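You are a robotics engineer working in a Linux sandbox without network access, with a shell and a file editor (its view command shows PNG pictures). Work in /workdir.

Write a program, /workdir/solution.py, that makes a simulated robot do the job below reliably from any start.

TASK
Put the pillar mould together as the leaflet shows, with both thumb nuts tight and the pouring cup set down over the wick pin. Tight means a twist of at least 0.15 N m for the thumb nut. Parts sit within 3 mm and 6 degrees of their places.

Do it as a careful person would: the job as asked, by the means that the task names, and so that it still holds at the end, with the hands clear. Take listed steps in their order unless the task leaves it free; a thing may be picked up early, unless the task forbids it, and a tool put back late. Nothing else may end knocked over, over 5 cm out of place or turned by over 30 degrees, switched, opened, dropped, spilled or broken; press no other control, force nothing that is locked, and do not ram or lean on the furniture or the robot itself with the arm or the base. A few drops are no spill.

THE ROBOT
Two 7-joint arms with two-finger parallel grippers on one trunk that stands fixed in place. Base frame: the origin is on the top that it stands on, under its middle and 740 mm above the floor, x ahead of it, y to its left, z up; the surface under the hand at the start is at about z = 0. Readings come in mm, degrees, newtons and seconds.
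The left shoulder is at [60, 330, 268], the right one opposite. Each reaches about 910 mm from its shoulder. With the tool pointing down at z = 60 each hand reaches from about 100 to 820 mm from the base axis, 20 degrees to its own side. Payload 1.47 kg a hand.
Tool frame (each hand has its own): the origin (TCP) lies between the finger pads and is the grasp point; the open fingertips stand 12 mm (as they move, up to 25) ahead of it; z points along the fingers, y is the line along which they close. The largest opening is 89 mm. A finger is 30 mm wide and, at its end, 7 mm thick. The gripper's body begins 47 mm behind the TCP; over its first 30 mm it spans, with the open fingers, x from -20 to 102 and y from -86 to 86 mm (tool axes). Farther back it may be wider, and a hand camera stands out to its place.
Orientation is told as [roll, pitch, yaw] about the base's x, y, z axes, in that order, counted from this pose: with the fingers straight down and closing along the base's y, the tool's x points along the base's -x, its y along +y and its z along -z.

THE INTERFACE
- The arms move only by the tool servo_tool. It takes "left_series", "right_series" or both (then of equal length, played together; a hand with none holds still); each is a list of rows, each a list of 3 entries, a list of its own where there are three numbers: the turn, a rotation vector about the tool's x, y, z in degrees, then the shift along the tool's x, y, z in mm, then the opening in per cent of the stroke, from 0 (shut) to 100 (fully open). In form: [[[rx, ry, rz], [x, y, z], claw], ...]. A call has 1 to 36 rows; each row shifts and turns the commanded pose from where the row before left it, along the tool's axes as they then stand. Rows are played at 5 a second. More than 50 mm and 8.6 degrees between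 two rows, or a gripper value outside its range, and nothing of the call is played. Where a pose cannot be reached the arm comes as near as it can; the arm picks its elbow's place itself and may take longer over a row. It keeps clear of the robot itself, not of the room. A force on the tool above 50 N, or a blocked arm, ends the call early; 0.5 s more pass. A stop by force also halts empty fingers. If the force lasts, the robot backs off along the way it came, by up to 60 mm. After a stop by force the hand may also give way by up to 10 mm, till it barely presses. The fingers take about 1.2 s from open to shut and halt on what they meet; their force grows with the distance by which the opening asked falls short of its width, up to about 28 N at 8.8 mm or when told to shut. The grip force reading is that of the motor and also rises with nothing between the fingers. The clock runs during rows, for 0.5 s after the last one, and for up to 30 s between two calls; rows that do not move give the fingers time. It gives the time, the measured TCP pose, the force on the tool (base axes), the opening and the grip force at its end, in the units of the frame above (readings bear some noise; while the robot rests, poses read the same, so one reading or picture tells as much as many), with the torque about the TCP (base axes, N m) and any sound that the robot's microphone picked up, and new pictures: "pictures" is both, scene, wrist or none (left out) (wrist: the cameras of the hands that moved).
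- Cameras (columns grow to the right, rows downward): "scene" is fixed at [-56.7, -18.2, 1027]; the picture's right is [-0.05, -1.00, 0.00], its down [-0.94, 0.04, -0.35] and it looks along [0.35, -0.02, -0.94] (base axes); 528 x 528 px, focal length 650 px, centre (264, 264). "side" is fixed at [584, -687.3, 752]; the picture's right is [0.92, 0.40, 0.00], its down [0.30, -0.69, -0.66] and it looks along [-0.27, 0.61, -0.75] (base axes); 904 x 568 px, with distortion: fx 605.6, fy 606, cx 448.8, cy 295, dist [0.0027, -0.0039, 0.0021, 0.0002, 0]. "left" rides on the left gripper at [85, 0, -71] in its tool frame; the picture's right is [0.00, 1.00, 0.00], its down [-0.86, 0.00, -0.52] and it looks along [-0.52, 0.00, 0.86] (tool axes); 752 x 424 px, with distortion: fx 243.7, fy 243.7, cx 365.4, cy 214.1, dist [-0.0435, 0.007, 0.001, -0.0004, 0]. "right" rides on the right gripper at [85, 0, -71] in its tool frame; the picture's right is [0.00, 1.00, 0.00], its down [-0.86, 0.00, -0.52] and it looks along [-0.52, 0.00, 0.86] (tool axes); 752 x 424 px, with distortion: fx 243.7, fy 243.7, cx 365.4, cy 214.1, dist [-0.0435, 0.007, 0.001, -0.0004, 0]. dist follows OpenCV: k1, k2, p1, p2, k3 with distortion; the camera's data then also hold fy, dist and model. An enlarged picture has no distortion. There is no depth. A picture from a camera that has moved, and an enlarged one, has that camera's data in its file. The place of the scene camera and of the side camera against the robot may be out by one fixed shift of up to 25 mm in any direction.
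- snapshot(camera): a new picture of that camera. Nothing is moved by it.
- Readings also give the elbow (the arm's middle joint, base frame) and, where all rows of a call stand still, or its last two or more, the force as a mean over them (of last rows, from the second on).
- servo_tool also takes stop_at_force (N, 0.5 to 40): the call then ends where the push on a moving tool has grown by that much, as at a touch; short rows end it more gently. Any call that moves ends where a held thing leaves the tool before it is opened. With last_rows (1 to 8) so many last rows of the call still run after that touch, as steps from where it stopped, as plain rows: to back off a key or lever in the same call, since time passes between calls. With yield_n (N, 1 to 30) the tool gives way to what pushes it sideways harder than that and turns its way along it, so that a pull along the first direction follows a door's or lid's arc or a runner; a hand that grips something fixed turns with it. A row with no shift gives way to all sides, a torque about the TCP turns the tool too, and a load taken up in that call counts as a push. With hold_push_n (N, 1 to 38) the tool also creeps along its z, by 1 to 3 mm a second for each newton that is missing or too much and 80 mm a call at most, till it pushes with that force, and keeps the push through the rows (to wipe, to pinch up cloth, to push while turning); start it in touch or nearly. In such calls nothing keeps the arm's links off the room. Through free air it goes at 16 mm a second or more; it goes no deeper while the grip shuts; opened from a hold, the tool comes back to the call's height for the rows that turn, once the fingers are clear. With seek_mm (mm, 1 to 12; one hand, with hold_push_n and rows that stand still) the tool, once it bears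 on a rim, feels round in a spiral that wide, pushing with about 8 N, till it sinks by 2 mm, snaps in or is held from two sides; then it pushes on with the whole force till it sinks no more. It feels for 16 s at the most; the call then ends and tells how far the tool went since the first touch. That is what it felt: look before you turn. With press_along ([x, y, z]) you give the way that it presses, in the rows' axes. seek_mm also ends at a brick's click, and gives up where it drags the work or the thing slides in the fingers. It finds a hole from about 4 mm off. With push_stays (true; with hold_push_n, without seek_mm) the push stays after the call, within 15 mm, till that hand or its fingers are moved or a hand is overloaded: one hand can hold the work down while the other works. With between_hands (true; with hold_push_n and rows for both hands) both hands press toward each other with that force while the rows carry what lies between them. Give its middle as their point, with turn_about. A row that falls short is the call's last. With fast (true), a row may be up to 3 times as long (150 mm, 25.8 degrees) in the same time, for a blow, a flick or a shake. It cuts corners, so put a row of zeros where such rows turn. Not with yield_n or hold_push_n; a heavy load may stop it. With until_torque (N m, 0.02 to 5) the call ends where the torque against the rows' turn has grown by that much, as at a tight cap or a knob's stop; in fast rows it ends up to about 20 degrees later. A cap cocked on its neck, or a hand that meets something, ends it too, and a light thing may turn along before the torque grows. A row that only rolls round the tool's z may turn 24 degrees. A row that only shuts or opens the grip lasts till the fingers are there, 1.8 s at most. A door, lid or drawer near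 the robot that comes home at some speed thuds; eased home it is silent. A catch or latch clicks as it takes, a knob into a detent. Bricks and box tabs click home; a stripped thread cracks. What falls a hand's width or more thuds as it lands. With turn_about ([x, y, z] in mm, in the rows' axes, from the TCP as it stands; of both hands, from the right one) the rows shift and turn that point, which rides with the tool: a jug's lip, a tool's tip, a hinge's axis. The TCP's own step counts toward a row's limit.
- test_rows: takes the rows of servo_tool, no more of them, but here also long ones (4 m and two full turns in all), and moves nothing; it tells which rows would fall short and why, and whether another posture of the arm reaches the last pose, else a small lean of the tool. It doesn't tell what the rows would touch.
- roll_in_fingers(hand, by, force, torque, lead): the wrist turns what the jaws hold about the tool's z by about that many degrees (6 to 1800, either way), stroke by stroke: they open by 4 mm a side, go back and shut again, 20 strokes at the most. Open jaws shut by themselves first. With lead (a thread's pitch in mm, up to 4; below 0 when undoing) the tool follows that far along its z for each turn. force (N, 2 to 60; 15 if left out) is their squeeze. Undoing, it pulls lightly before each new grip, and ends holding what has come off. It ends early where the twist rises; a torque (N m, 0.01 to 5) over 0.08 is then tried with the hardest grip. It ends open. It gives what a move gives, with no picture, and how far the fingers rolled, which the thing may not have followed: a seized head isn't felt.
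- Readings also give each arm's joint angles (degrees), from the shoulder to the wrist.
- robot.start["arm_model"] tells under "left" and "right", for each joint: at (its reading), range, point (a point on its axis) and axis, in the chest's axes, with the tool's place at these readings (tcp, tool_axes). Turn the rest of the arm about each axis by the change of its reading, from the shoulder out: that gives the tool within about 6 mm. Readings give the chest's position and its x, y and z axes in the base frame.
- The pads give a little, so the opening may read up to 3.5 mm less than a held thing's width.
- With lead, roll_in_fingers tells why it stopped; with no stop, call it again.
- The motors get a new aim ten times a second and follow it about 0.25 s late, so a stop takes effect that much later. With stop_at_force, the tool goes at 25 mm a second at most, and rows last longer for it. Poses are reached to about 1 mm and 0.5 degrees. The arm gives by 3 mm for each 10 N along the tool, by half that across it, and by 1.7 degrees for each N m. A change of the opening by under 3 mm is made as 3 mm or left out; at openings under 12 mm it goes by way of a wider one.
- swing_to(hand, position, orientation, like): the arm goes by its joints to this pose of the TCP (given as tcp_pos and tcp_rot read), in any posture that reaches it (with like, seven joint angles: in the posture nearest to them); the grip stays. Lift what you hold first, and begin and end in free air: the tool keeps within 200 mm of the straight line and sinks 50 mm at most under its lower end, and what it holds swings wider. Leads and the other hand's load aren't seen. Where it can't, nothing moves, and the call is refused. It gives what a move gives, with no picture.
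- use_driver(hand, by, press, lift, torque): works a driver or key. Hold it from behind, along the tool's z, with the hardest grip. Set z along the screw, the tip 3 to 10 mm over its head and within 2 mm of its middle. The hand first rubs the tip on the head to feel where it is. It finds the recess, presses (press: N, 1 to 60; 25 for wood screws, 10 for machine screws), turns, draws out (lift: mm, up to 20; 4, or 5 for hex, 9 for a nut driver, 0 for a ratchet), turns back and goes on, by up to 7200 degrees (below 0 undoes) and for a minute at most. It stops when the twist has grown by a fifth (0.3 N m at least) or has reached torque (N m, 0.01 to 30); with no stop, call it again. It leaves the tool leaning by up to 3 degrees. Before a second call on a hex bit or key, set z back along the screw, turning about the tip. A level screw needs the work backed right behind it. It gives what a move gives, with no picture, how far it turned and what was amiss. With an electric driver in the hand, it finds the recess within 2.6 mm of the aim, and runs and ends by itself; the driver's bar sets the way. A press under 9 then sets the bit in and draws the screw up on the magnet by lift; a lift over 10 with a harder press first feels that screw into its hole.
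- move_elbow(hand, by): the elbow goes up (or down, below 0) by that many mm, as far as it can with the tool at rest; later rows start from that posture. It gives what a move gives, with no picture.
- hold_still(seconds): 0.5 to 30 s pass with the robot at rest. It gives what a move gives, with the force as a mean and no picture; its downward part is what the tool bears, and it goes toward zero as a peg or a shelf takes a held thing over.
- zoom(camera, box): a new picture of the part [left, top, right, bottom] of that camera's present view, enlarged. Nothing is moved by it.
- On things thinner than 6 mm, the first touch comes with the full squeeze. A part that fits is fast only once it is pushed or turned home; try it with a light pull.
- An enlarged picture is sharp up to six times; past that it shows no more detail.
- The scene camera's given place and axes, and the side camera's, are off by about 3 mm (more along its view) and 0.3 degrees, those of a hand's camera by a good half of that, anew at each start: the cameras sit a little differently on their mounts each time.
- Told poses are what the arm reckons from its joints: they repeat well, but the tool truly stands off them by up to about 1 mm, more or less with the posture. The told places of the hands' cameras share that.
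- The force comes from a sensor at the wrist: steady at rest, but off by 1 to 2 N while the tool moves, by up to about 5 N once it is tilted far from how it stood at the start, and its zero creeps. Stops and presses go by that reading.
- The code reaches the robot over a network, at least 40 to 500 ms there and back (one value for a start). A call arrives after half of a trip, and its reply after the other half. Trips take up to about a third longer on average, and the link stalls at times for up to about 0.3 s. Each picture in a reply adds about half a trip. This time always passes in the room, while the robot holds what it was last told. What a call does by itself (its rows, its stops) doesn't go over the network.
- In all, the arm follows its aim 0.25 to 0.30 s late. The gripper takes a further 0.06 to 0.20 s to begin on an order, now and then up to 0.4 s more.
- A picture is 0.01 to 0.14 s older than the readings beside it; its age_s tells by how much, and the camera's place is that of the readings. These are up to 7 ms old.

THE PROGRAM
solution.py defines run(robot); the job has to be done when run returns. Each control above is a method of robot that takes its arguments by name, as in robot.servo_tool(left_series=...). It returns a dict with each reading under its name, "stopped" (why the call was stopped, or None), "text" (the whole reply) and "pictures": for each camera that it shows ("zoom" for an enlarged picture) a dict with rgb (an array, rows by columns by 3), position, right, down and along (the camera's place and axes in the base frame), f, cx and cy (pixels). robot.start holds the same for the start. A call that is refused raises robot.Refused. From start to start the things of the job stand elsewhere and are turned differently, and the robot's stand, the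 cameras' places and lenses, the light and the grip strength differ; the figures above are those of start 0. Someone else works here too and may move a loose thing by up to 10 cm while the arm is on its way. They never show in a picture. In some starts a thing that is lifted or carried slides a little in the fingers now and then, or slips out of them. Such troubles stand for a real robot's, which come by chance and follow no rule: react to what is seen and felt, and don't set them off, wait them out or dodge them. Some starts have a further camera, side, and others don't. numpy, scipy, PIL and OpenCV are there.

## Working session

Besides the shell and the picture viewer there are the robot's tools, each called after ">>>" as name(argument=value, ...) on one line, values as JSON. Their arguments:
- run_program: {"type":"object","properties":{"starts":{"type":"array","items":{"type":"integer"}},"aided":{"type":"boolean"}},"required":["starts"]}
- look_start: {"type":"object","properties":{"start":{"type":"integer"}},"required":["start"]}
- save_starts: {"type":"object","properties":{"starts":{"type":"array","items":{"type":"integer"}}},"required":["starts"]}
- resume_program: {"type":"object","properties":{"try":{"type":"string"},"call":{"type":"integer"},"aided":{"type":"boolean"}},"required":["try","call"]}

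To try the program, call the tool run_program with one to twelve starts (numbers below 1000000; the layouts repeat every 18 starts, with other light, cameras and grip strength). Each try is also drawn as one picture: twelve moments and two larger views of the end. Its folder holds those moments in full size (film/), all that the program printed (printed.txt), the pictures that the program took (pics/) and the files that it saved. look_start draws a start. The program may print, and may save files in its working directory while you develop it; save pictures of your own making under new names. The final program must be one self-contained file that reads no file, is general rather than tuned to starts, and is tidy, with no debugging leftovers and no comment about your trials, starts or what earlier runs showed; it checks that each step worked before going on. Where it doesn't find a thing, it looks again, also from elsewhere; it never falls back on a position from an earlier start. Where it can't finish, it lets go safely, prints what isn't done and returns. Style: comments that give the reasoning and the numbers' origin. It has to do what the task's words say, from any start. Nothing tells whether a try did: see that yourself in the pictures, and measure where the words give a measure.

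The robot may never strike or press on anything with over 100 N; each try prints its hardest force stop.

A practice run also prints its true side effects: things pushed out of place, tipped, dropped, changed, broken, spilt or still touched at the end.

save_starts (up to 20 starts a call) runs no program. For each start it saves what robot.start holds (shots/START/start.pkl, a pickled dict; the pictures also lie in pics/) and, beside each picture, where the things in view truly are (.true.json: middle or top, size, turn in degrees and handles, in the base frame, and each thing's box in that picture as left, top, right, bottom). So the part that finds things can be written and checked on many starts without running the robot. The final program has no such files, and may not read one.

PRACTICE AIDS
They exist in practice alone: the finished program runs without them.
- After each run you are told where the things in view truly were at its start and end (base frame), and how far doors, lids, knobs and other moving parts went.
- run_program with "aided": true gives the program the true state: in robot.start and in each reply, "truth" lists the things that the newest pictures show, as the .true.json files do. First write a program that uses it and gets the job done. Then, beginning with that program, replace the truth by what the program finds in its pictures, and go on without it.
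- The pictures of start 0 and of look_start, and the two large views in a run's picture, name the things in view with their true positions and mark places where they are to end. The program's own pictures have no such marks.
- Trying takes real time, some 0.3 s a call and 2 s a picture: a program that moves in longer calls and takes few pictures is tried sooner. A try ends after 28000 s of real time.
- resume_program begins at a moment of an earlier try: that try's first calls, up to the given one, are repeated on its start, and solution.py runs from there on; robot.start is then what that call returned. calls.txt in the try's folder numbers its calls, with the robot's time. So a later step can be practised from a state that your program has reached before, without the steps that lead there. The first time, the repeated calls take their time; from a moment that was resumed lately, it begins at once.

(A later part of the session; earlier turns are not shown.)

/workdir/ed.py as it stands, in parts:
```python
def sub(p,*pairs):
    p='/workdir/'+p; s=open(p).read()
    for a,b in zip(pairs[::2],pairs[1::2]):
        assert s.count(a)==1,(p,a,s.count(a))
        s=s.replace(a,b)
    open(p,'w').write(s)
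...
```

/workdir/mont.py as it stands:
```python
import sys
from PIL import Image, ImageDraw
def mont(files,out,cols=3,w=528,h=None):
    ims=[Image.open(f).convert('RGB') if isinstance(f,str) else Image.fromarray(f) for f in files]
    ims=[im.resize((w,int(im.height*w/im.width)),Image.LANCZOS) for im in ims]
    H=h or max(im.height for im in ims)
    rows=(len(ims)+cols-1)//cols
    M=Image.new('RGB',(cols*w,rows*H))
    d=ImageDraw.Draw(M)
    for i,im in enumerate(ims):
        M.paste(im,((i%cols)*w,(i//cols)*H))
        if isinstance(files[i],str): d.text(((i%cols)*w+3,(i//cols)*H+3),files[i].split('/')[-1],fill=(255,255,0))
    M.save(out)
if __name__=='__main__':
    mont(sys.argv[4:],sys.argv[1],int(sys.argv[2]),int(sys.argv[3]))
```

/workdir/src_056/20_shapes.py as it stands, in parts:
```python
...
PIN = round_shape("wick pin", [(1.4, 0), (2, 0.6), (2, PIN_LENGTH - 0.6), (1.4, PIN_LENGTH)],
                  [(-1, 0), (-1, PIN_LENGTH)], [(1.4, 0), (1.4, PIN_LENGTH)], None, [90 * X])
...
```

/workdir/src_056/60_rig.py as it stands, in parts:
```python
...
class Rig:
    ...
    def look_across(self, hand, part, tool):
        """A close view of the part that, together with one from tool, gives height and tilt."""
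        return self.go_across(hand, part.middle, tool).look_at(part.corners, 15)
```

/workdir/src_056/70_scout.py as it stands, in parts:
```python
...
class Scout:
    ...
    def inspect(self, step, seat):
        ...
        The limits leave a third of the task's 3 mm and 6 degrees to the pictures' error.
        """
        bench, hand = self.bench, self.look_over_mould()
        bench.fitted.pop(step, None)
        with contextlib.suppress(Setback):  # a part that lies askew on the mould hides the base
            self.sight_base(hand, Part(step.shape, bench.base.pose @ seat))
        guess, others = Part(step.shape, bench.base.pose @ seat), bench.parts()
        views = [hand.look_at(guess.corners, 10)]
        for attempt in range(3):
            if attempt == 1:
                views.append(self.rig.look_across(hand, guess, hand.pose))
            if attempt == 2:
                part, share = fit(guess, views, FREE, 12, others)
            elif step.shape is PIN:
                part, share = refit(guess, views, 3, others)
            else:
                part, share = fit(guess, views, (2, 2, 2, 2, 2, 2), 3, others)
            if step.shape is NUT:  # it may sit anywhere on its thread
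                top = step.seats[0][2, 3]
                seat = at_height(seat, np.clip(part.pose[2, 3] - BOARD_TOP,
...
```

>>> run_program(starts=[69,70,71,72,73,74], aided=true)

```text
start 69: the program ran to its end; ended at 363 s after 191 calls; force stops 0; side effects: none; picture: runs/057_start69/film.png
truly, at the start (base frame, mm): wick pin middle [363.0, 230.0, 75.0], turned -90.0 degrees; mould half middle [182.0, -72.0, 49.0], turned -128.0 degrees; mould half middle [149.0, 13.0, 17.0], turned -15.0 degrees; clamp collar middle [248.0, -140.0, 21.0], turned -90.0 degrees; top plate middle [353.0, -140.0, 21.0], turned -90.0 degrees; pouring cup middle [425.0, 397.0, 25.0], turned 158.0 degrees; thumb nut middle [436.0, -7.0, 16.0], turned 72.0 degrees; thumb nut middle [467.0, -246.0, 16.0], turned -60.0 degrees; pillar mould leaflet middle [590.0, 80.0, 133.0], turned -90.0 degrees; mould base middle [313.0, 80.0, 70.0], turned -90.0 degrees; grey work board middle [323.0, 80.0, 17.0], turned -90.0 degrees
truly, at the end (base frame, mm): wick pin middle [313.0, 80.0, 75.0], turned 106.0 degrees; mould half middle [182.0, -72.0, 49.0], turned -128.0 degrees; mould half middle [149.0, 13.0, 17.0], turned -15.0 degrees; clamp collar middle [248.0, -140.0, 21.0], turned -90.0 degrees; top plate middle [353.0, -140.0, 21.0], turned -90.0 degrees; pouring cup middle [425.0, 397.0, 25.0], turned 158.0 degrees; thumb nut middle [436.0, -7.0, 16.0], turned 72.0 degrees; thumb nut middle [467.0, -246.0, 16.0], turned -60.0 degrees
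DROP wick pin at [354. 202. 295.]
Setback while trying to fit the wick pin: the wick pin has slipped out of the fingers.
The mould is put together, both nuts are tight and the cup is on.
cpu 80 pictures 65 calls 191

start 70: the program ran to its end; ended at 459 s after 246 calls; force stops 0; side effects: none; picture: runs/057_start70/film.png
truly, at the start (base frame, mm): wick pin middle [363.0, 130.0, 75.0], turned -90.0 degrees; mould half middle [205.0, 46.0, 49.0], turned 154.0 degrees; mould half middle [186.0, 189.0, 49.0], turned -45.0 degrees; clamp collar middle [248.0, -240.0, 21.0], turned -90.0 degrees; top plate middle [353.0, -240.0, 21.0], turned -90.0 degrees; pouring cup middle [410.0, 225.0, 25.0], turned -105.0 degrees; thumb nut middle [447.0, -15.0, 16.0], turned 105.0 degrees; thumb nut middle [471.0, -273.0, 16.0], turned 17.0 degrees; mould base middle [313.0, -20.0, 70.0], turned -90.0 degrees; pillar mould leaflet middle [601.0, -59.0, 133.0], turned -90.0 degrees; grey work board middle [323.0, -20.0, 17.0], turned -90.0 degrees
truly, at the end (base frame, mm): wick pin middle [312.0, -18.0, 75.0], turned -71.0 degrees; mould half middle [205.0, 46.0, 49.0], turned 154.0 degrees; mould half middle [186.0, 189.0, 49.0], turned -45.0 degrees; clamp collar middle [248.0, -240.0, 21.0], turned -90.0 degrees; top plate middle [353.0, -240.0, 21.0], turned -90.0 degrees; pouring cup middle [410.0, 225.0, 25.0], turned -105.0 degrees; thumb nut middle [447.0, -15.0, 16.0], turned 105.0 degrees; thumb nut middle [471.0, -273.0, 16.0], turned 17.0 degrees
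DROP wick pin at [362. 122. 296.]
Setback while trying to fit the wick pin: the wick pin has slipped out of the fingers.
Setback while trying to fit the wick pin: the right arm finds no way to a pose.
The mould is put together, both nuts are tight and the cup is on.
cpu 95 pictures 84 calls 243

start 71: the program ran to its end; ended at 506 s after 265 calls; force stops 0; side effects: none; picture: runs/057_start71/film.png
truly, at the start (base frame, mm): wick pin middle [363.0, 80.0, 75.0], turned -90.0 degrees; mould half middle [266.0, 268.0, 49.0], turned 75.0 degrees; mould half middle [172.0, -18.0, 49.0], turned 160.0 degrees; clamp collar middle [248.0, -290.0, 21.0], turned -90.0 degrees; top plate middle [353.0, -290.0, 21.0], turned -90.0 degrees; pouring cup middle [274.0, 169.0, 25.0], turned 178.0 degrees; thumb nut middle [435.0, -76.0, 16.0], turned 118.0 degrees; thumb nut middle [357.0, -392.0, 16.0], turned -23.0 degrees; pillar mould leaflet middle [594.0, -70.0, 133.0], turned -89.0 degrees; mould base middle [313.0, -70.0, 70.0], turned -90.0 degrees; grey work board middle [323.0, -70.0, 17.0], turned -90.0 degrees
truly, at the end (base frame, mm): wick pin middle [314.0, -72.0, 75.0], turned -160.0 degrees; mould half middle [266.0, 268.0, 49.0], turned 75.0 degrees; mould half middle [172.0, -18.0, 49.0], turned 160.0 degrees; clamp collar middle [248.0, -290.0, 21.0], turned -90.0 degrees; top plate middle [353.0, -290.0, 21.0], turned -90.0 degrees; pouring cup middle [274.0, 169.0, 25.0], turned 178.0 degrees; thumb nut middle [435.0, -76.0, 16.0], turned 118.0 degrees; thumb nut middle [357.0, -392.0, 16.0], turned -23.0 degrees
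DROP wick pin at [352.  48. 296.]
Setback while trying to fit the wick pin: the wick pin has slipped out of the fingers.
Setback while trying to fit the wick pin: the fingers touched something beside the wick pin.
Setback while trying to fit the wick pin: the fingers touched something beside the wick pin.
The mould is put together, both nuts are tight and the cup is on.
cpu 104 pictures 98 calls 265

start 72: the program ran to its end; ended at 401 s after 239 calls; force stops 0; side effects: none; picture: runs/057_start72/film.png
truly, at the start (base frame, mm): wick pin middle [413.0, 80.0, 75.0], turned -90.0 degrees; mould half middle [295.0, 269.0, 49.0], turned 142.0 degrees; mould half middle [234.0, -104.0, 49.0], turned -166.0 degrees; clamp collar middle [298.0, -290.0, 21.0], turned -90.0 degrees; top plate middle [403.0, -290.0, 21.0], turned -90.0 degrees; pouring cup middle [461.0, 184.0, 25.0], turned 28.0 degrees; thumb nut middle [457.0, -33.0, 16.0], turned 145.0 degrees; thumb nut middle [491.0, -408.0, 16.0], turned 124.0 degrees; pillar mould leaflet middle [646.0, -57.0, 133.0], turned -90.0 degrees; mould base middle [363.0, -70.0, 70.0], turned -90.0 degrees; grey work board middle [373.0, -70.0, 17.0], turned -90.0 degrees
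truly, at the end (base frame, mm): wick pin middle [365.0, -70.0, 75.0], turned -85.0 degrees; mould half middle [295.0, 269.0, 49.0], turned 142.0 degrees; mould half middle [234.0, -104.0, 49.0], turned -166.0 degrees; clamp collar middle [298.0, -290.0, 21.0], turned -90.0 degrees; top plate middle [403.0, -290.0, 21.0], turned -90.0 degrees; pouring cup middle [461.0, 184.0, 25.0], turned 28.0 degrees; thumb nut middle [457.0, -33.0, 16.0], turned 145.0 degrees; thumb nut middle [491.0, -408.0, 16.0], turned 124.0 degrees
DROP wick pin at [406.  58. 295.]
Setback while trying to fit the wick pin: the wick pin has slipped out of the fingers.
The mould is put together, both nuts are tight and the cup is on.
cpu 90 pictures 70 calls 239

start 73: the program ran to its end; ended at 107 s after 69 calls; force stops 0; side effects: none; picture: runs/057_start73/film.png
truly, at the start (base frame, mm): wick pin middle [413.0, 180.0, 75.0], turned -90.0 degrees; mould half middle [223.0, -45.0, 49.0], turned -137.0 degrees; mould half middle [224.0, 248.0, 49.0], turned 103.0 degrees; clamp collar middle [298.0, -190.0, 21.0], turned -90.0 degrees; top plate middle [403.0, -190.0, 21.0], turned -90.0 degrees; pouring cup middle [349.0, 339.0, 25.0], turned -142.0 degrees; thumb nut middle [495.0, -86.0, 16.0], turned -179.0 degrees; thumb nut middle [540.0, -253.0, 12.0], turned 96.0 degrees; mould base middle [363.0, 30.0, 70.0], turned -90.0 degrees; pillar mould leaflet middle [649.0, 34.0, 133.0], turned -90.0 degrees; grey work board middle [373.0, 30.0, 17.0], turned -90.0 degrees
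truly, at the end (base frame, mm): wick pin middle [345.0, 65.0, 37.0], turned -151.0 degrees; mould half middle [223.0, -45.0, 49.0], turned -137.0 degrees; mould half middle [224.0, 248.0, 49.0], turned 103.0 degrees; clamp collar middle [298.0, -190.0, 21.0], turned -90.0 degrees; top plate middle [403.0, -190.0, 21.0], turned -90.0 degrees; pouring cup middle [349.0, 339.0, 25.0], turned -142.0 degrees; thumb nut middle [495.0, -86.0, 16.0], turned -179.0 degrees; thumb nut middle [540.0, -253.0, 12.0], turned 97.0 degrees
DROP wick pin at [366.  42. 295.]
The mould is put together, both nuts are tight and the cup is on.
cpu 20 pictures 26 calls 69

start 74: the program ran to its end; ended at 413 s after 215 calls; force stops 0; side effects: none; picture: runs/057_start74/film.png
truly, at the start (base frame, mm): wick pin middle [363.0, 230.0, 75.0], turned -90.0 degrees; mould half middle [252.0, 414.0, 49.0], turned -14.0 degrees; mould half middle [207.0, 122.0, 49.0], turned -76.0 degrees; clamp collar middle [248.0, -140.0, 21.0], turned -90.0 degrees; top plate middle [353.0, -140.0, 21.0], turned -90.0 degrees; pouring cup middle [384.0, 308.0, 25.0], turned -46.0 degrees; thumb nut middle [422.0, 8.0, 16.0], turned 140.0 degrees; thumb nut middle [355.0, -238.0, 16.0], turned -66.0 degrees; pillar mould leaflet middle [590.0, 80.0, 133.0], turned -90.0 degrees; mould base middle [313.0, 80.0, 70.0], turned -90.0 degrees; grey work board middle [323.0, 80.0, 17.0], turned -90.0 degrees
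truly, at the end (base frame, mm): wick pin middle [311.0, 79.0, 75.0], turned 42.0 degrees; mould half middle [252.0, 414.0, 49.0], turned -14.0 degrees; mould half middle [207.0, 122.0, 49.0], turned -76.0 degrees; clamp collar middle [248.0, -140.0, 21.0], turned -90.0 degrees; top plate middle [353.0, -140.0, 21.0], turned -90.0 degrees; pouring cup middle [384.0, 308.0, 25.0], turned -45.0 degrees; thumb nut middle [422.0, 8.0, 16.0], turned 140.0 degrees; thumb nut middle [355.0, -238.0, 16.0], turned -66.0 degrees
DROP wick pin at [363. 229. 295.]
Setback while trying to fit the wick pin: the wick pin has slipped out of the fingers.
The mould is put together, both nuts are tight and the cup is on.
cpu 109 pictures 71 calls 215
```

```bash
cd /workdir && ./L 57_73 | tail -14; python3 vt.py 57_73 19,20; for s in 69 70 71 72 74; do echo == $s; ./L 57_$s "Setback|PROPP|STAGING|NOTED.*wick pin.*tilt [5-9]|stop=2|inspect<.*wick" 175 | head -16; done
```

```text
#54 t86 feel<pick L (413.4,180.7,147.2) (-0.1,-0.1,-150.0) F(0.0,-0.1,-0.1) Tz0.01 w13.9 stop=4
#55 t87 feel<pick L (412.7,180.6,127.1) (-0.2,-0.1,-150.0) F(-0.2,0.1,-0.1) Tz0.01 w13.9 stop=4
#56 t89 set_opening<pick L (413.7,180.3,126.9) (-0.1,-0.1,-150.0) F(-0.1,0.1,-0.1) Tz0.01 w4.0
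#57 t90 feel<pick L (413.5,180.4,157.3) (-0.1,-0.1,-150.0) F(-0.1,0.0,-0.2) Tz0.01 w4.0 stop=15
#58 t92 move<rise L (413.3,180.9,283.4) (-0.2,-0.1,-150.0) F(0.2,0.1,-0.2) Tz0.0 w4.0
#60 test_rows every row is in reach
#61 t96 move<fit_part L (362.8,29.9,294.8) (3.8,4.7,-179.7) F(-0.1,0.0,0.0) Tz0.0 w4.0
DROP wick pin at [366.  42. 295.]
#62 t98 fit_part<work L (366.2,41.9,294.4) (3.8,4.7,-179.7) F(-0.1,-0.1,0.1) Tz0.0 w0.0 ['heard: thud']
#63 t100 set_opening<read L (366.2,41.9,294.4) (3.8,4.7,-179.7) F(-0.4,-0.1,0.0) Tz0.01 w13.9
   fit18 sight_base<inspect mould base (362.89,30.23,69.50) yaw -90.05 tilt 0.02 share 0.95 moved (-0.1,-0.2,-0.0) (0.0,0.0,-0.3)
   fit19 inspect<fit_part wick pin (363.41,31.50,74.49) yaw -30.05 tilt 0.83 share 0.61 moved (0.0,0.5,-0.0) (-0.7,0.4,0.0)
The mould is put together, both nuts are tight and the cup is on.
cpu 20 pictures 26 calls 69
== 69
Setback while trying to fit the wick pin: the wick pin has slipped out of the fingers.
   fit40 inspect<account_for wick pin (313.75,80.97,74.50) yaw -89.78 tilt 0.44 share 0.07 moved (0.1,0.1,-0.0) (-0.4,0.2,-0.0)
   fit41 inspect<account_for wick pin (313.21,80.42,74.50) yaw -89.78 tilt 0.27 share 0.09 moved (-0.1,0.2,0.0) (0.3,-0.1,-0.0)
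   fit42 inspect<account_for wick pin (318.33,79.59,76.21) yaw -89.99 tilt 8.74 share 0.09 moved (4.9,-0.9,1.7) (-3.1,-8.2,0.0)
   NOTED examine<hunt wick pin (387.49,179.91,10.78) yaw 59.17 tilt 90.00 truth [([388.0, 180.0, 11.0], -121.0, 90)]
   PROPPING wick pin (387.49,179.91,10.78) yaw 59.17 tilt 90.00 -> right tip (0.0,0.0,120.0) wick pin (291.43,80.40,36.78) yaw -89.78 tilt 90.00 cpu 20
#173 t337 feel<insert R (330.4,76.8,151.8) (0.2,-60.0,151.3) F(-0.4,-0.1,0.0) Tz-0.09 w3.6 stop=2 TOUCH
   fit90 inspect<fit_part wick pin (312.85,79.95,74.51) yaw -90.01 tilt 0.48 share 0.96 moved (0.1,-0.2,0.0) (0.0,-0.5,-0.0)
== 70
Setback while trying to fit the wick pin: the wick pin has slipped out of the fingers.
   fit40 inspect<account_for wick pin (313.47,-19.96,74.50) yaw -89.91 tilt 0.07 share 0.07 moved (0.0,-0.3,0.0) (-0.1,-0.0,0.0)
   fit41 inspect<account_for wick pin (313.11,-19.99,74.51) yaw -89.91 tilt 0.16 share 0.07 moved (-0.3,-0.4,0.0) (-0.1,-0.1,-0.0)
   fit42 inspect<account_for wick pin (312.72,-19.76,73.25) yaw -89.91 tilt 0.86 share 0.10 moved (-0.7,-0.1,-1.2) (-0.1,-0.9,0.0)
   NOTED examine<hunt wick pin (272.22,139.34,10.83) yaw -91.75 tilt 90.00 truth [([271.0, 138.0, 11.0], -92.0, 90)]
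   PROPPING wick pin (272.22,139.34,10.83) yaw -91.75 tilt 90.00 -> right tip (0.0,0.0,107.0) wick pin (291.46,-19.74,36.83) yaw 90.09 tilt 90.00 cpu 13
Setback while trying to fit the wick pin: the right arm finds no way to a pose.
   NOTED recognise<survey wick pin (290.63,-19.47,36.18) yaw 90.73 tilt 89.97 truth [([291.0, -20.0, 37.0], 91.0, 90)]
#223 t429 feel<insert L (337.3,-13.7,110.2) (0.2,59.9,35.2) F(-0.1,-1.4,-0.9) Tz-0.14 w3.9 stop=2 TOUCH
   fit113 inspect<fit_part wick pin (312.08,-19.39,74.47) yaw -120.13 tilt 1.60 share 0.78 moved (-0.6,-0.6,-0.0) (-1.2,-1.1,-0.0)
== 71
Setback while trying to fit the wick pin: the wick pin has slipped out of the fingers.
   fit35 inspect<account_for wick pin (313.54,-70.19,74.50) yaw -90.22 tilt 0.77 share 0.06 moved (0.1,-0.1,0.0) (0.7,0.4,0.0)
   fit36 inspect<account_for wick pin (313.30,-69.77,74.48) yaw -90.22 tilt 0.44 share 0.07 moved (0.6,0.0,-0.0) (0.3,-0.3,-0.0)
   fit37 inspect<account_for wick pin (313.51,-70.95,70.98) yaw -90.22 tilt 1.79 share 0.07 moved (0.5,-1.5,-3.5) (-0.1,-1.8,-0.0)
   NOTED examine<hunt wick pin (403.21,63.45,10.67) yaw -71.67 tilt 90.00 truth [([404.0, 63.0, 11.0], 109.0, 90)]
   PROPPING wick pin (403.21,63.45,10.67) yaw -71.67 tilt 90.00 -> left tip (0.0,0.0,120.0) wick pin (291.05,-69.32,36.67) yaw -90.22 tilt 90.00 cpu 14
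Setback while trying to fit the wick pin: the fingers touched something beside the wick pin.
   NOTED recognise<survey wick pin (403.04,63.95,10.67) yaw -71.20 tilt 90.00 truth [([404.0, 63.0, 11.0], 109.0, 90)]
   PROPPING wick pin (403.04,63.95,10.67) yaw -71.20 tilt 90.00 -> left tip (0.0,0.0,120.0) wick pin (290.87,-68.37,36.67) yaw -90.05 tilt 90.00 cpu 14
Setback while trying to fit the wick pin: the fingers touched something beside the wick pin.
   NOTED recognise<survey wick pin (403.04,63.90,10.67) yaw -71.21 tilt 90.00 truth [([404.0, 63.0, 11.0], 109.0, 90)]
   PROPPING wick pin (403.04,63.90,10.67) yaw -71.21 tilt 90.00 -> right tip (0.0,0.0,120.0) wick pin (290.84,-68.20,36.67) yaw -90.08 tilt 90.00 cpu 14
#246 t479 feel<insert L (326.7,-48.6,129.5) (-0.1,-60.2,-144.5) F(-0.6,-1.0,0.8) Tz-0.07 w3.9 stop=2 TOUCH
   fit121 inspect<fit_part wick pin (312.38,-71.08,74.51) yaw -0.17 tilt 1.24 share 0.81 moved (0.4,0.0,0.0) (1.1,-0.5,-0.0)
== 72
Setback while trying to fit the wick pin: the wick pin has slipped out of the fingers.
   fit33 inspect<account_for wick pin (363.44,-70.04,74.51) yaw -89.94 tilt 0.85 share 0.10 moved (0.4,0.8,0.0) (0.2,0.8,-0.0)
   fit34 inspect<account_for wick pin (362.72,-69.74,74.51) yaw -89.94 tilt 0.61 share 0.10 moved (0.2,0.4,0.0) (-0.5,0.4,-0.0)
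   fit35 inspect<account_for wick pin (364.10,-68.82,81.50) yaw -90.04 tilt 6.22 share 0.07 moved (1.9,1.8,7.0) (-1.8,-6.0,-0.0)
   NOTED examine<hunt wick pin (489.76,50.25,10.97) yaw 67.06 tilt 90.00 truth [([490.0, 51.0, 11.0], -113.0, 90)]
   PROPPING wick pin (489.76,50.25,10.97) yaw 67.06 tilt 90.00 -> right tip (0.0,0.0,107.0) wick pin (384.17,-70.60,36.97) yaw -89.94 tilt 90.00 cpu 32
#172 t331 feel<insert L (363.1,-72.2,151.3) (-0.1,-59.9,-159.7) F(-0.3,-0.2,0.9) Tz0.01 w3.6 stop=2 TOUCH
   fit107 inspect<fit_part wick pin (364.15,-69.52,74.53) yaw 119.70 tilt 1.77 share 0.81 moved (-0.0,-0.7,0.1) (-1.1,1.4,0.0)
== 74
Setback while trying to fit the wick pin: the wick pin has slipped out of the fingers.
   fit39 inspect<account_for wick pin (312.29,79.16,74.50) yaw -90.05 tilt 0.21 share 0.06 moved (-0.4,-1.0,0.0) (-0.2,-0.1,0.0)
   fit40 inspect<account_for wick pin (312.33,78.74,74.50) yaw -90.05 tilt 0.31 share 0.09 moved (-0.4,-0.9,-0.0) (0.3,-0.1,-0.0)
   fit41 inspect<account_for wick pin (313.74,78.71,74.77) yaw -90.14 tilt 4.98 share 0.07 moved (1.0,-1.2,0.3) (-1.7,-4.7,-0.0)
   NOTED examine<hunt wick pin (401.35,250.05,10.83) yaw 160.38 tilt 90.00 truth [([401.0, 250.0, 11.0], -20.0, 90)]
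   PROPPING wick pin (401.35,250.05,10.83) yaw 160.38 tilt 90.00 -> none cpu 1
   STAGING wick pin (401.35,250.05,10.83) yaw 160.38 tilt 90.00 -> none cpu 0
   NOTED examine<doubt wick pin (403.31,249.52,10.72) yaw -19.56 tilt 90.00 truth [([403.0, 249.0, 11.0], -20.0, 90)]
   PROPPING wick pin (403.31,249.52,10.72) yaw -19.56 tilt 90.00 -> left tip (0.0,0.0,70.0) wick pin (334.78,79.91,36.72) yaw -90.04 tilt 90.00 cpu 32
#197 t390 feel<insert R (319.2,84.6,150.8) (0.1,-60.2,147.6) F(-0.3,-0.6,1.4) Tz-0.13 w3.6 stop=2 TOUCH
   fit132 inspect<fit_part wick pin (311.37,79.50,74.42) yaw 0.29 tilt 0.59 share 0.93 moved (-1.2,-1.1,-0.1) (-0.6,-0.2,-0.0)Traceback (most recent call last):
  File "/workdir/vt.py", line 43, in <module>
    Fits(sys.argv[1]).show([int(a) for a in sys.argv[2].split(',')],cols=int(sys.argv[3]) if len(sys.argv)>3 else 4,w=int(sys.argv[4]) if len(sys.argv)>4 else 420)
    ~~~~~~~~~~~~~~~~~~~~~~^^^^^^^^^^^^^^^^^^^^^^^^^^^^^^^^^^^^^^^^^^^^^^^^^^^^^^^^^^^^^^^^^^^^^^^^^^^^^^^^^^^^^^^^^^^^^^^^^^^^^^^^^^^^^^^^^^^^^^^^^^^^^^^^^^^^^^^^^
  File "/workdir/vt.py", line 32, in show
    a,b,views,others,f=s.get(n)
                       ~~~~~^^^
  File "/workdir/vt.py", line 27, in get
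    f=s.S[n]; sh=SH[f['shape']]
      ~~~^^^
KeyError: 20
```

```bash
cd /workdir && python3 vt.py 57_73 19 1 500; ./L 57_71 | grep -B7 -A1 "touched something" | cut -c1-170; ./L 57_70 | grep -B10 -A3 "no way" | cut -c1-230
```

```text
#140 t267 feel<pick L (348.8,45.3,55.3) (0.1,0.1,-161.7) F(0.0,-1.2,0.1) Tz-0.01 w14.0 stop=4
   fit77 review<confirm wick pin (403.23,63.45,10.03) yaw -71.77 tilt 90.09 share 0.79 moved (0.0,-0.0,-0.6) (0.0,-0.1,0.0)
   fit78 review<confirm wick pin (403.22,63.45,10.03) yaw -71.89 tilt 90.19 share 0.79 moved (-0.0,-0.0,-0.6) (0.1,-0.2,0.1)
   fit79 review<confirm wick pin (403.36,63.20,10.11) yaw -71.25 tilt 90.05 share 0.85 moved (0.1,-0.3,0.1) (-0.0,0.0,0.5)
#143 t270 move<pick L (348.7,45.4,55.1) (0.1,0.1,-161.7) F(0.2,-1.0,-0.1) Tz0.0 w14.0
#144 t272 feel<pick L (348.7,45.4,55.1) (0.1,0.1,-161.7) F(0.0,-1.1,0.2) Tz0.0 w14.0 stop=4
#145 t273 feel<pick L (347.4,45.6,46.2) (0.0,0.0,-161.7) F(-2.1,-1.5,-1.1) Tz0.04 w14.5 stop=4 TOUCH
Setback while trying to fit the wick pin: the fingers touched something beside the wick pin.
#146 t275 move<rise L (348.4,45.6,193.2) (0.2,0.2,-161.7) F(0.1,-1.3,0.1) Tz-0.01 w14.5
--
#172 t325 feel<pick L (348.5,45.5,55.5) (0.2,0.0,18.5) F(-0.1,-1.0,0.3) Tz0.0 w14.0 stop=4
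   fit94 review<confirm wick pin (403.32,63.22,10.10) yaw -71.22 tilt 89.97 share 0.80 moved (0.1,-0.2,-0.6) (-0.0,0.0,0.4)
   fit95 review<confirm wick pin (403.32,63.22,10.11) yaw -71.20 tilt 89.96 share 0.79 moved (0.1,-0.2,-0.6) (-0.0,0.0,0.4)
   fit96 review<confirm wick pin (403.48,63.13,10.33) yaw -71.48 tilt 90.11 share 0.82 moved (0.2,-0.1,0.2) (0.0,-0.1,-0.1)
#175 t328 move<pick L (348.6,44.5,55.3) (0.1,0.0,18.5) F(-0.1,-1.1,0.3) Tz0.0 w14.0
#176 t330 feel<pick L (348.6,44.6,55.3) (0.1,0.0,18.5) F(-0.3,-1.0,0.2) Tz0.0 w14.0 stop=4
#177 t331 feel<pick L (348.9,44.5,47.1) (0.2,0.0,18.5) F(-0.4,-1.1,0.5) Tz-0.01 w14.0 stop=4 TOUCH
Setback while trying to fit the wick pin: the fingers touched something beside the wick pin.
#178 t333 move<rise L (347.9,45.8,193.1) (0.0,0.0,18.6) F(-0.3,-1.0,0.0) Tz-0.01 w14.0
#158 t301 feel<pick R (297.0,-19.0,77.4) (0.1,-29.9,0.7) F(1.0,0.1,-0.3) Tz0.0 w14.0 stop=4
   fit88 review<confirm wick pin (291.71,-19.25,36.25) yaw 90.68 tilt 89.97 share 0.85 moved (-0.3,-0.4,1.0) (-0.0,0.0,-0.0)
#161 t303 move<pick R (297.0,-19.2,78.5) (0.1,-29.9,0.6) F(0.6,0.0,-0.3) Tz0.0 w14.0
#162 t304 feel<pick R (297.1,-19.0,74.5) (0.1,-29.9,0.6) F(0.7,-0.2,-0.4) Tz0.01 w14.0 stop=4
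#163 t306 feel<pick R (306.9,-19.1,57.4) (0.1,-29.9,0.7) F(0.7,0.0,-0.3) Tz0.0 w14.0 stop=4
#164 t307 feel<pick R (306.7,-18.4,56.7) (0.1,-29.9,0.7) F(0.7,-0.2,0.4) Tz0.01 w14.0 stop=3 TOUCH
#165 t308 pick<fetch R (306.7,-18.4,56.7) (0.1,-29.9,0.6) F(0.4,-0.7,2.6) Tz-0.02 w14.0
#166 t310 set_opening<pick R (306.7,-18.4,56.3) (0.1,-29.9,0.6) F(0.9,-0.2,1.9) Tz0.01 w3.9
#167 t312 feel<pick R (306.5,-19.0,85.2) (0.0,-29.9,0.7) F(0.7,0.3,-0.4) Tz-0.02 w3.9 stop=15
#168 t313 move<rise R (306.6,-19.1,196.3) (0.1,-29.9,0.7) F(0.6,0.4,-0.4) Tz-0.02 w3.9
Setback while trying to fit the wick pin: the right arm finds no way to a pose.
#173 test_rows every row is in reach
#174 t332 feel<set_down R (306.6,-19.1,56.2) (0.0,-30.2,0.5) F(0.9,0.2,0.1) Tz0.0 w3.9 stop=3 TOUCH
#175 t333 set_opening<release R (306.5,-19.1,56.5) (0.0,-30.2,0.5) F(0.8,0.0,0.8) Tz0.0 w14.0
```

View /workdir/v/f.png

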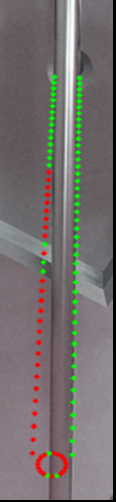

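```bash
cd /workdir && cat > e.py <<'EOF'
from ed import *
sub('src/70_scout.py',
'''        for attempt in range(3):
            if attempt == 1:
                views.append(self.rig.look_across(hand, guess, hand.pose))
''','''        # From one side, a pin that lies along the line of sight looks like one that stands.
        for attempt in range(1 if step.shape is PIN else 0, 3):
            if attempt == 1:
                views.append(self.rig.look_across(hand, guess, hand.pose))
''')
EOF
python3 e.py; cat src/60_rig.py; ./D '{"wick pin":1}' 0.6 1
```

```text
# ----------------------------------------------------------------------------------------
# Long moves
# ----------------------------------------------------------------------------------------

# Poses for the left hand (x, y, z, yaw); the right hand's are their mirror images.
PARKING = (440, 400, 400, 180)
# The cameras look toward the robot, then toward each other, then away from the robot.
LOOKOUTS = [(400, 220, 330, 180), (430, 260, 300, 270), (360, 200, 300, 45)]


class Rig:
    """Both hands and the bench before them. One hand works while the other is parked."""

    def __init__(self, robot):
        self.hands = [Hand(robot, "right"), Hand(robot, "left")]
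        for hand, other in zip(self.hands, self.hands[::-1]):
            hand.other = other
            hand.parked = next(hand.arm.postures(hand.own(*PARKING)))
        self.bench = Bench(self.hands)

    @staticmethod
    def above(hand, tool):
        return raised(tool, hand.load and hand.load.at(tool))

    def rise(self, hand):
        if not alike(self.above(hand, hand.aim), hand.aim, 5, 1):
            hand.move(self.above(hand, hand.aim))

    def swing_over(self, hand, tool):
        """Go to the travelling height above tool, in a posture that leads straight down to it."""
        planner, top = Planner(self.bench), self.above(hand, tool)
        self.rise(hand)
        joints, _ = planner.way_down(hand, top, tool, hand.other.joints)
        try:
            if joints is None:
                raise OutOfReach(f"the {hand.name} arm has no posture for a pose")
            if abs(joints - hand.joints).max() < 4:
                hand.move(top)
            elif not self.swing_clear_of_things(planner, hand, top, joints):
                raise OutOfReach(f"the {hand.name} arm finds no way to a pose")
            if not alike(top, tool, 30, 1) and not hand.reaches(tool):
                raise OutOfReach(f"the {hand.name} arm cannot come down there")
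        except OutOfReach:
            hand.shunned.append(tool)
            if hand.load:
                hand.shunned.append(hand.load.origin @ hand.load.grasp.pose)
            raise

    @staticmethod
    def swing_clear_of_things(planner, hand, goal, joints):
        """Swing straight to the posture if that way is open, else by a way high up."""
        def obstacles(route):
            postures = [hand.joints, *(posture for _, posture in route)]
            return sum(not planner.swing_clear(hand, *leg) for leg in zip(postures, postures[1:]))

        def swing_along(route):
            return all(hand.swing(*stop) for stop in route)

        end = (goal, joints)
        if not obstacles([end]) and swing_along([end]):
            return True
        lift = shift(0, 0, 140)  # takes a load above the leaflet
        ends = [(lift @ pose, hand.arm.follow(posture, lift @ pose))
                for pose, posture in ((hand.aim, hand.joints), end)]
        up, down = ([stop] if stop[1] is not None else [] for stop in ends)
        vias = [(via, posture) for via in (hand.own(*LOOKOUTS[0]), hand.own(*PARKING))
                for posture in hand.arm.postures(via)]
        via = min(vias, key=lambda via: obstacles([via, end]))
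        routes = [[via, end], [*up, *down, end], [*up, via, *down, end]]
        return any(swing_along(route) for route in sorted(routes, key=obstacles))

    def travel(self, hand, goal):
        if not alike(hand.aim, goal, 0.1, 0.1):
            self.swing_over(hand, goal)
        if not alike(hand.aim, goal, 0.1, 0.1):
            hand.move(goal)

    def park(self, hand):
        self.travel(hand, hand.own(*PARKING))

    def viewpoints(self, hand, point):
        """Poses from which the hand sees the point from all round, in the order of its wrist.

        The camera looks back past the fingers, toward the tool's -x. So where the hand
        cannot stand right over the point, it backs off along +x.
        """
        planner, found = Planner(self.bench), []
        for yaw in range(0, 360, 20):
            for back in (0, 60, 120):
                tool = pointing_down((*point[:2], 195), yaw) @ shift(back, 0, 0)
                joints, _ = planner.way_down(hand, tool, tool, hand.other.parked)
                if (joints is not None and not hand.shuns(tool)
                        and gripper_gap(tool, STROKE, planner.cloud) > 10):
                    found.append((joints[6], tool))
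                    break
        return [tool for _, tool in sorted(found, key=lambda item: item[0])]

    def take_viewpoint(self, hand, point, choose):
        """Go to the viewpoint that choose picks from those left; False if the hand gets to none."""
        for _ in range(4):
            poses = self.viewpoints(hand, point)
            if poses:
                self.park(hand.other)
                with contextlib.suppress(OutOfReach):
                    self.travel(hand, choose(poses))
                    return True
        return False

    def look_round(self, hand, points, margin):
        """Close views of the points from three sides, as far as the hand gets there."""
        views = []
        for share in (0.15, 0.5, 0.85):
            if (self.take_viewpoint(hand, np.mean(points, axis=0),
                                    lambda poses: poses[int(share * len(poses))])
                    and not any(alike(view.tool, hand.pose, 10, 10) for view in views)):
                views.append(hand.look_at(points, margin))
        return views

    def go_across(self, hand, point, tool):
        """Bring the hand, or else the other, to where it sees the point from well aside of
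        tool's camera. Returns the hand that got there."""
        def unsuited(pose):
            return (abs(angle_between(pose[:3, 0], tool[:3, 0] - tool[:3, 2]) - 75)
                    + math.dist(place(pose)[:2], point[:2]) / 3)

        for looker in (hand, hand.other):
            if self.take_viewpoint(looker, point, lambda poses: min(poses, key=unsuited)):
                return looker
        raise OutOfReach("neither hand gets to a place from which to look")

    def look_across(self, hand, part, tool):
        """A close view of the part that, together with one from tool, gives height and tilt."""
        return self.go_across(hand, part.middle, tool).look_at(part.corners, 15)
2757 lines
```

>>> run_program(starts=[73,75,76,77,78,79,80,81], aided=true)

```text
start 73: the program ran to its end; ended at 341 s after 200 calls; force stops 0; side effects: none; picture: runs/058_start73/film.png
truly, at the start (base frame, mm): wick pin middle [413.0, 180.0, 75.0], turned -90.0 degrees; mould half middle [223.0, -45.0, 49.0], turned -137.0 degrees; mould half middle [224.0, 248.0, 49.0], turned 103.0 degrees; clamp collar middle [298.0, -190.0, 21.0], turned -90.0 degrees; top plate middle [403.0, -190.0, 21.0], turned -90.0 degrees; pouring cup middle [349.0, 339.0, 25.0], turned -142.0 degrees; thumb nut middle [495.0, -86.0, 16.0], turned -179.0 degrees; thumb nut middle [540.0, -253.0, 12.0], turned 96.0 degrees; mould base middle [363.0, 30.0, 70.0], turned -90.0 degrees; pillar mould leaflet middle [649.0, 34.0, 133.0], turned -90.0 degrees; grey work board middle [373.0, 30.0, 17.0], turned -90.0 degrees
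truly, at the end (base frame, mm): wick pin middle [363.0, 30.0, 75.0], turned 146.0 degrees; mould half middle [223.0, -45.0, 49.0], turned -137.0 degrees; mould half middle [224.0, 248.0, 49.0], turned 103.0 degrees; clamp collar middle [298.0, -190.0, 21.0], turned -90.0 degrees; top plate middle [403.0, -190.0, 21.0], turned -90.0 degrees; pouring cup middle [349.0, 339.0, 25.0], turned -142.0 degrees; thumb nut middle [495.0, -86.0, 16.0], turned -179.0 degrees; thumb nut middle [540.0, -253.0, 12.0], turned 97.0 degrees
DROP wick pin at [366.  42. 295.]
Setback while trying to fit the wick pin: the wick pin is not on its seat.
The mould is put together, both nuts are tight and the cup is on.
cpu 71 pictures 68 calls 200

start 75: the program ran to its end; ended at 503 s after 286 calls; force stops 0; side effects: none; picture: runs/058_start75/film.png
truly, at the start (base frame, mm): wick pin middle [413.0, 230.0, 75.0], turned -90.0 degrees; mould half middle [259.0, 242.0, 49.0], turned 48.0 degrees; mould half middle [250.0, 321.0, 49.0], turned -33.0 degrees; clamp collar middle [298.0, -140.0, 21.0], turned -90.0 degrees; top plate middle [403.0, -140.0, 21.0], turned -90.0 degrees; pouring cup middle [330.0, 325.0, 25.0], turned -125.0 degrees; thumb nut middle [499.0, -26.0, 16.0], turned 152.0 degrees; thumb nut middle [531.0, -190.0, 16.0], turned -22.0 degrees; mould base middle [363.0, 80.0, 70.0], turned -90.0 degrees; pillar mould leaflet middle [644.0, 102.0, 133.0], turned -91.0 degrees; grey work board middle [373.0, 80.0, 17.0], turned -90.0 degrees
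truly, at the end (base frame, mm): wick pin middle [363.0, 80.0, 75.0], turned -64.0 degrees; mould half middle [259.0, 242.0, 49.0], turned 48.0 degrees; mould half middle [250.0, 321.0, 49.0], turned -33.0 degrees; clamp collar middle [298.0, -140.0, 21.0], turned -90.0 degrees; top plate middle [403.0, -140.0, 21.0], turned -90.0 degrees; pouring cup middle [330.0, 325.0, 25.0], turned -125.0 degrees; thumb nut middle [499.0, -26.0, 16.0], turned 152.0 degrees; thumb nut middle [531.0, -190.0, 16.0], turned -22.0 degrees
DROP wick pin at [382.  66. 295.]
Setback while trying to fit the wick pin: the wick pin is not on its seat.
Setback while trying to fit the wick pin: the wick pin has slipped out of the fingers.
The mould is put together, both nuts are tight and the cup is on.
cpu 119 pictures 102 calls 286

start 76: the program ran to its end; ended at 339 s after 175 calls; force stops 0; side effects: none; picture: runs/058_start76/film.png
truly, at the start (base frame, mm): wick pin middle [413.0, 230.0, 75.0], turned -90.0 degrees; mould half middle [239.0, -8.0, 49.0], turned 100.0 degrees; mould half middle [158.0, 262.0, 11.0], turned 56.0 degrees; clamp collar middle [298.0, -140.0, 21.0], turned -90.0 degrees; top plate middle [403.0, -140.0, 21.0], turned -90.0 degrees; pouring cup middle [401.0, 361.0, 25.0], turned 139.0 degrees; thumb nut middle [452.0, 187.0, 16.0], turned 151.0 degrees; thumb nut middle [460.0, -192.0, 16.0], turned -135.0 degrees; mould base middle [363.0, 80.0, 70.0], turned -90.0 degrees; grey work board middle [373.0, 80.0, 17.0], turned -90.0 degrees; pillar mould leaflet middle [646.0, 83.0, 133.0], turned -92.0 degrees
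truly, at the end (base frame, mm): wick pin middle [363.0, 80.0, 75.0], turned 43.0 degrees; mould half middle [239.0, -8.0, 49.0], turned 100.0 degrees; mould half middle [158.0, 262.0, 11.0], turned 56.0 degrees; clamp collar middle [298.0, -140.0, 21.0], turned -90.0 degrees; top plate middle [403.0, -140.0, 21.0], turned -90.0 degrees; pouring cup middle [401.0, 361.0, 25.0], turned 139.0 degrees; thumb nut middle [452.0, 187.0, 16.0], turned 151.0 degrees; thumb nut middle [460.0, -192.0, 16.0], turned -135.0 degrees
DROP wick pin at [384.  86. 296.]
Setback while trying to fit the wick pin: the wick pin is not on its seat.
The mould is put together, both nuts are tight and the cup is on.
cpu 55 pictures 65 calls 175

start 77: the program ran to its end; ended at 407 s after 225 calls; force stops 0; side effects: none; picture: runs/058_start77/film.png
truly, at the start (base frame, mm): wick pin middle [413.0, 230.0, 75.0], turned -90.0 degrees; mould half middle [250.0, 39.0, 49.0], turned 99.0 degrees; mould half middle [240.0, 387.0, 49.0], turned -125.0 degrees; clamp collar middle [298.0, -140.0, 21.0], turned -90.0 degrees; top plate middle [403.0, -140.0, 21.0], turned -90.0 degrees; pouring cup middle [514.0, 359.0, 25.0], turned 116.0 degrees; thumb nut middle [442.0, 161.0, 16.0], turned -57.0 degrees; thumb nut middle [433.0, -249.0, 16.0], turned -17.0 degrees; mould base middle [363.0, 80.0, 70.0], turned -90.0 degrees; grey work board middle [373.0, 80.0, 17.0], turned -90.0 degrees; pillar mould leaflet middle [650.0, 77.0, 133.0], turned -90.0 degrees
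truly, at the end (base frame, mm): wick pin middle [361.0, 80.0, 75.0], turned 51.0 degrees; mould half middle [250.0, 39.0, 49.0], turned 99.0 degrees; mould half middle [240.0, 387.0, 49.0], turned -125.0 degrees; clamp collar middle [298.0, -140.0, 21.0], turned -90.0 degrees; top plate middle [403.0, -140.0, 21.0], turned -90.0 degrees; pouring cup middle [514.0, 359.0, 25.0], turned 116.0 degrees; thumb nut middle [442.0, 161.0, 16.0], turned -57.0 degrees; thumb nut middle [433.0, -249.0, 16.0], turned -17.0 degrees
DROP wick pin at [365. 102. 295.]
Setback while trying to fit the wick pin: the wick pin is not on its seat.
The mould is put together, both nuts are tight and the cup is on.
cpu 96 pictures 71 calls 225

start 78: the program ran to its end; ended at 358 s after 204 calls; force stops 0; side effects: none; picture: runs/058_start78/film.png
truly, at the start (base frame, mm): wick pin middle [413.0, 30.0, 75.0], turned -90.0 degrees; mould half middle [261.0, -64.0, 49.0], turned 117.0 degrees; mould half middle [251.0, 164.0, 49.0], turned 131.0 degrees; clamp collar middle [298.0, -340.0, 21.0], turned -90.0 degrees; top plate middle [403.0, -340.0, 21.0], turned -90.0 degrees; pouring cup middle [506.0, 161.0, 25.0], turned -80.0 degrees; thumb nut middle [488.0, -47.0, 16.0], turned 89.0 degrees; thumb nut middle [483.0, -410.0, 16.0], turned -117.0 degrees; mould base middle [363.0, -120.0, 70.0], turned -90.0 degrees; pillar mould leaflet middle [650.0, -112.0, 133.0], turned -91.0 degrees; grey work board middle [373.0, -120.0, 17.0], turned -90.0 degrees
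truly, at the end (base frame, mm): wick pin middle [361.0, -120.0, 75.0], turned 43.0 degrees; mould half middle [261.0, -64.0, 49.0], turned 117.0 degrees; mould half middle [251.0, 164.0, 49.0], turned 131.0 degrees; clamp collar middle [298.0, -340.0, 21.0], turned -90.0 degrees; top plate middle [403.0, -340.0, 21.0], turned -90.0 degrees; pouring cup middle [506.0, 161.0, 25.0], turned -80.0 degrees; thumb nut middle [488.0, -47.0, 16.0], turned 89.0 degrees; thumb nut middle [483.0, -410.0, 16.0], turned -117.0 degrees
DROP wick pin at [ 371. -120.  295.]
Setback while trying to fit the wick pin: the wick pin is not on its seat.
The mould is put together, both nuts are tight and the cup is on.
cpu 71 pictures 69 calls 204

start 79: the program ran to its end; ended at 371 s after 208 calls; force stops 0; side effects: none; picture: runs/058_start79/film.png
truly, at the start (base frame, mm): wick pin middle [413.0, 80.0, 75.0], turned -90.0 degrees; mould half middle [221.0, -116.0, 49.0], turned -45.0 degrees; mould half middle [230.0, 19.0, 49.0], turned -17.0 degrees; clamp collar middle [298.0, -290.0, 21.0], turned -90.0 degrees; top plate middle [403.0, -290.0, 21.0], turned -90.0 degrees; pouring cup middle [368.0, 150.0, 25.0], turned -46.0 degrees; thumb nut middle [506.0, -34.0, 16.0], turned 52.0 degrees; thumb nut middle [410.0, -403.0, 16.0], turned 47.0 degrees; mould base middle [363.0, -70.0, 70.0], turned -90.0 degrees; pillar mould leaflet middle [640.0, -70.0, 133.0], turned -90.0 degrees; grey work board middle [373.0, -70.0, 17.0], turned -90.0 degrees
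truly, at the end (base frame, mm): wick pin middle [364.0, -69.0, 75.0], turned 52.0 degrees; mould half middle [221.0, -116.0, 49.0], turned -45.0 degrees; mould half middle [230.0, 19.0, 49.0], turned -17.0 degrees; clamp collar middle [298.0, -290.0, 21.0], turned -90.0 degrees; top plate middle [403.0, -290.0, 21.0], turned -90.0 degrees; pouring cup middle [368.0, 150.0, 25.0], turned -46.0 degrees; thumb nut middle [506.0, -34.0, 16.0], turned 52.0 degrees; thumb nut middle [410.0, -403.0, 16.0], turned 47.0 degrees
DROP wick pin at [355. -70. 296.]
Setback while trying to fit the wick pin: the wick pin is not on its seat.
The mould is put together, both nuts are tight and the cup is on.
cpu 90 pictures 72 calls 208

start 80: the program ran to its end; ended at 298 s after 179 calls; force stops 0; side effects: none; picture: runs/058_start80/film.png
truly, at the start (base frame, mm): wick pin middle [363.0, 180.0, 75.0], turned -90.0 degrees; mould half middle [201.0, -57.0, 49.0], turned -4.0 degrees; mould half middle [195.0, 63.0, 49.0], turned 33.0 degrees; clamp collar middle [248.0, -190.0, 21.0], turned -90.0 degrees; top plate middle [353.0, -190.0, 21.0], turned -90.0 degrees; pouring cup middle [288.0, 286.0, 25.0], turned 157.0 degrees; thumb nut middle [434.0, 56.0, 16.0], turned -137.0 degrees; thumb nut middle [449.0, -307.0, 16.0], turned -21.0 degrees; pillar mould leaflet middle [590.0, 30.0, 133.0], turned -90.0 degrees; mould base middle [313.0, 30.0, 70.0], turned -90.0 degrees; grey work board middle [323.0, 30.0, 17.0], turned -90.0 degrees
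truly, at the end (base frame, mm): wick pin middle [311.0, 30.0, 75.0], turned -19.0 degrees; mould half middle [201.0, -57.0, 49.0], turned -4.0 degrees; mould half middle [195.0, 63.0, 49.0], turned 33.0 degrees; clamp collar middle [248.0, -190.0, 21.0], turned -90.0 degrees; top plate middle [353.0, -190.0, 21.0], turned -90.0 degrees; pouring cup middle [288.0, 286.0, 25.0], turned 157.0 degrees; thumb nut middle [434.0, 56.0, 16.0], turned -137.0 degrees; thumb nut middle [449.0, -307.0, 16.0], turned -21.0 degrees
DROP wick pin at [315.  15. 295.]
Setback while trying to fit the wick pin: the wick pin is not on its seat.
The mould is put together, both nuts are tight and the cup is on.
cpu 61 pictures 68 calls 179

start 81: the program ran to its end; ended at 694 s after 388 calls; force stops 0; side effects: none; picture: runs/058_start81/film.png
truly, at the start (base frame, mm): wick pin middle [413.0, 180.0, 75.0], turned -90.0 degrees; mould half middle [257.0, 357.0, 49.0], turned 119.0 degrees; mould half middle [261.0, 266.0, 49.0], turned 99.0 degrees; clamp collar middle [298.0, -190.0, 21.0], turned -90.0 degrees; top plate middle [403.0, -190.0, 21.0], turned -90.0 degrees; pouring cup middle [460.0, 294.0, 25.0], turned -77.0 degrees; thumb nut middle [465.0, -61.0, 16.0], turned -84.0 degrees; thumb nut middle [465.0, -259.0, 16.0], turned 106.0 degrees; mould base middle [363.0, 30.0, 70.0], turned -90.0 degrees; pillar mould leaflet middle [646.0, 40.0, 133.0], turned -90.0 degrees; grey work board middle [373.0, 30.0, 17.0], turned -90.0 degrees
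truly, at the end (base frame, mm): wick pin middle [362.0, 31.0, 75.0], turned -76.0 degrees; mould half middle [257.0, 357.0, 49.0], turned 119.0 degrees; mould half middle [261.0, 266.0, 49.0], turned 99.0 degrees; clamp collar middle [298.0, -190.0, 21.0], turned -90.0 degrees; top plate middle [403.0, -190.0, 21.0], turned -90.0 degrees; pouring cup middle [460.0, 294.0, 25.0], turned -77.0 degrees; thumb nut middle [465.0, -61.0, 16.0], turned -84.0 degrees; thumb nut middle [465.0, -259.0, 16.0], turned 106.0 degrees
DROP wick pin at [340.  33. 296.]
Setback while trying to fit the wick pin: the wick pin is not on its seat.
Setback while trying to fit the wick pin: the right arm finds no way to a pose.
Setback while trying to fit the wick pin: the fingers did not close on the wick pin.
Setback while trying to fit the wick pin: the fingers did not close on the wick pin.
The mould is put together, both nuts are tight and the cup is on.
cpu 149 pictures 152 calls 385
```

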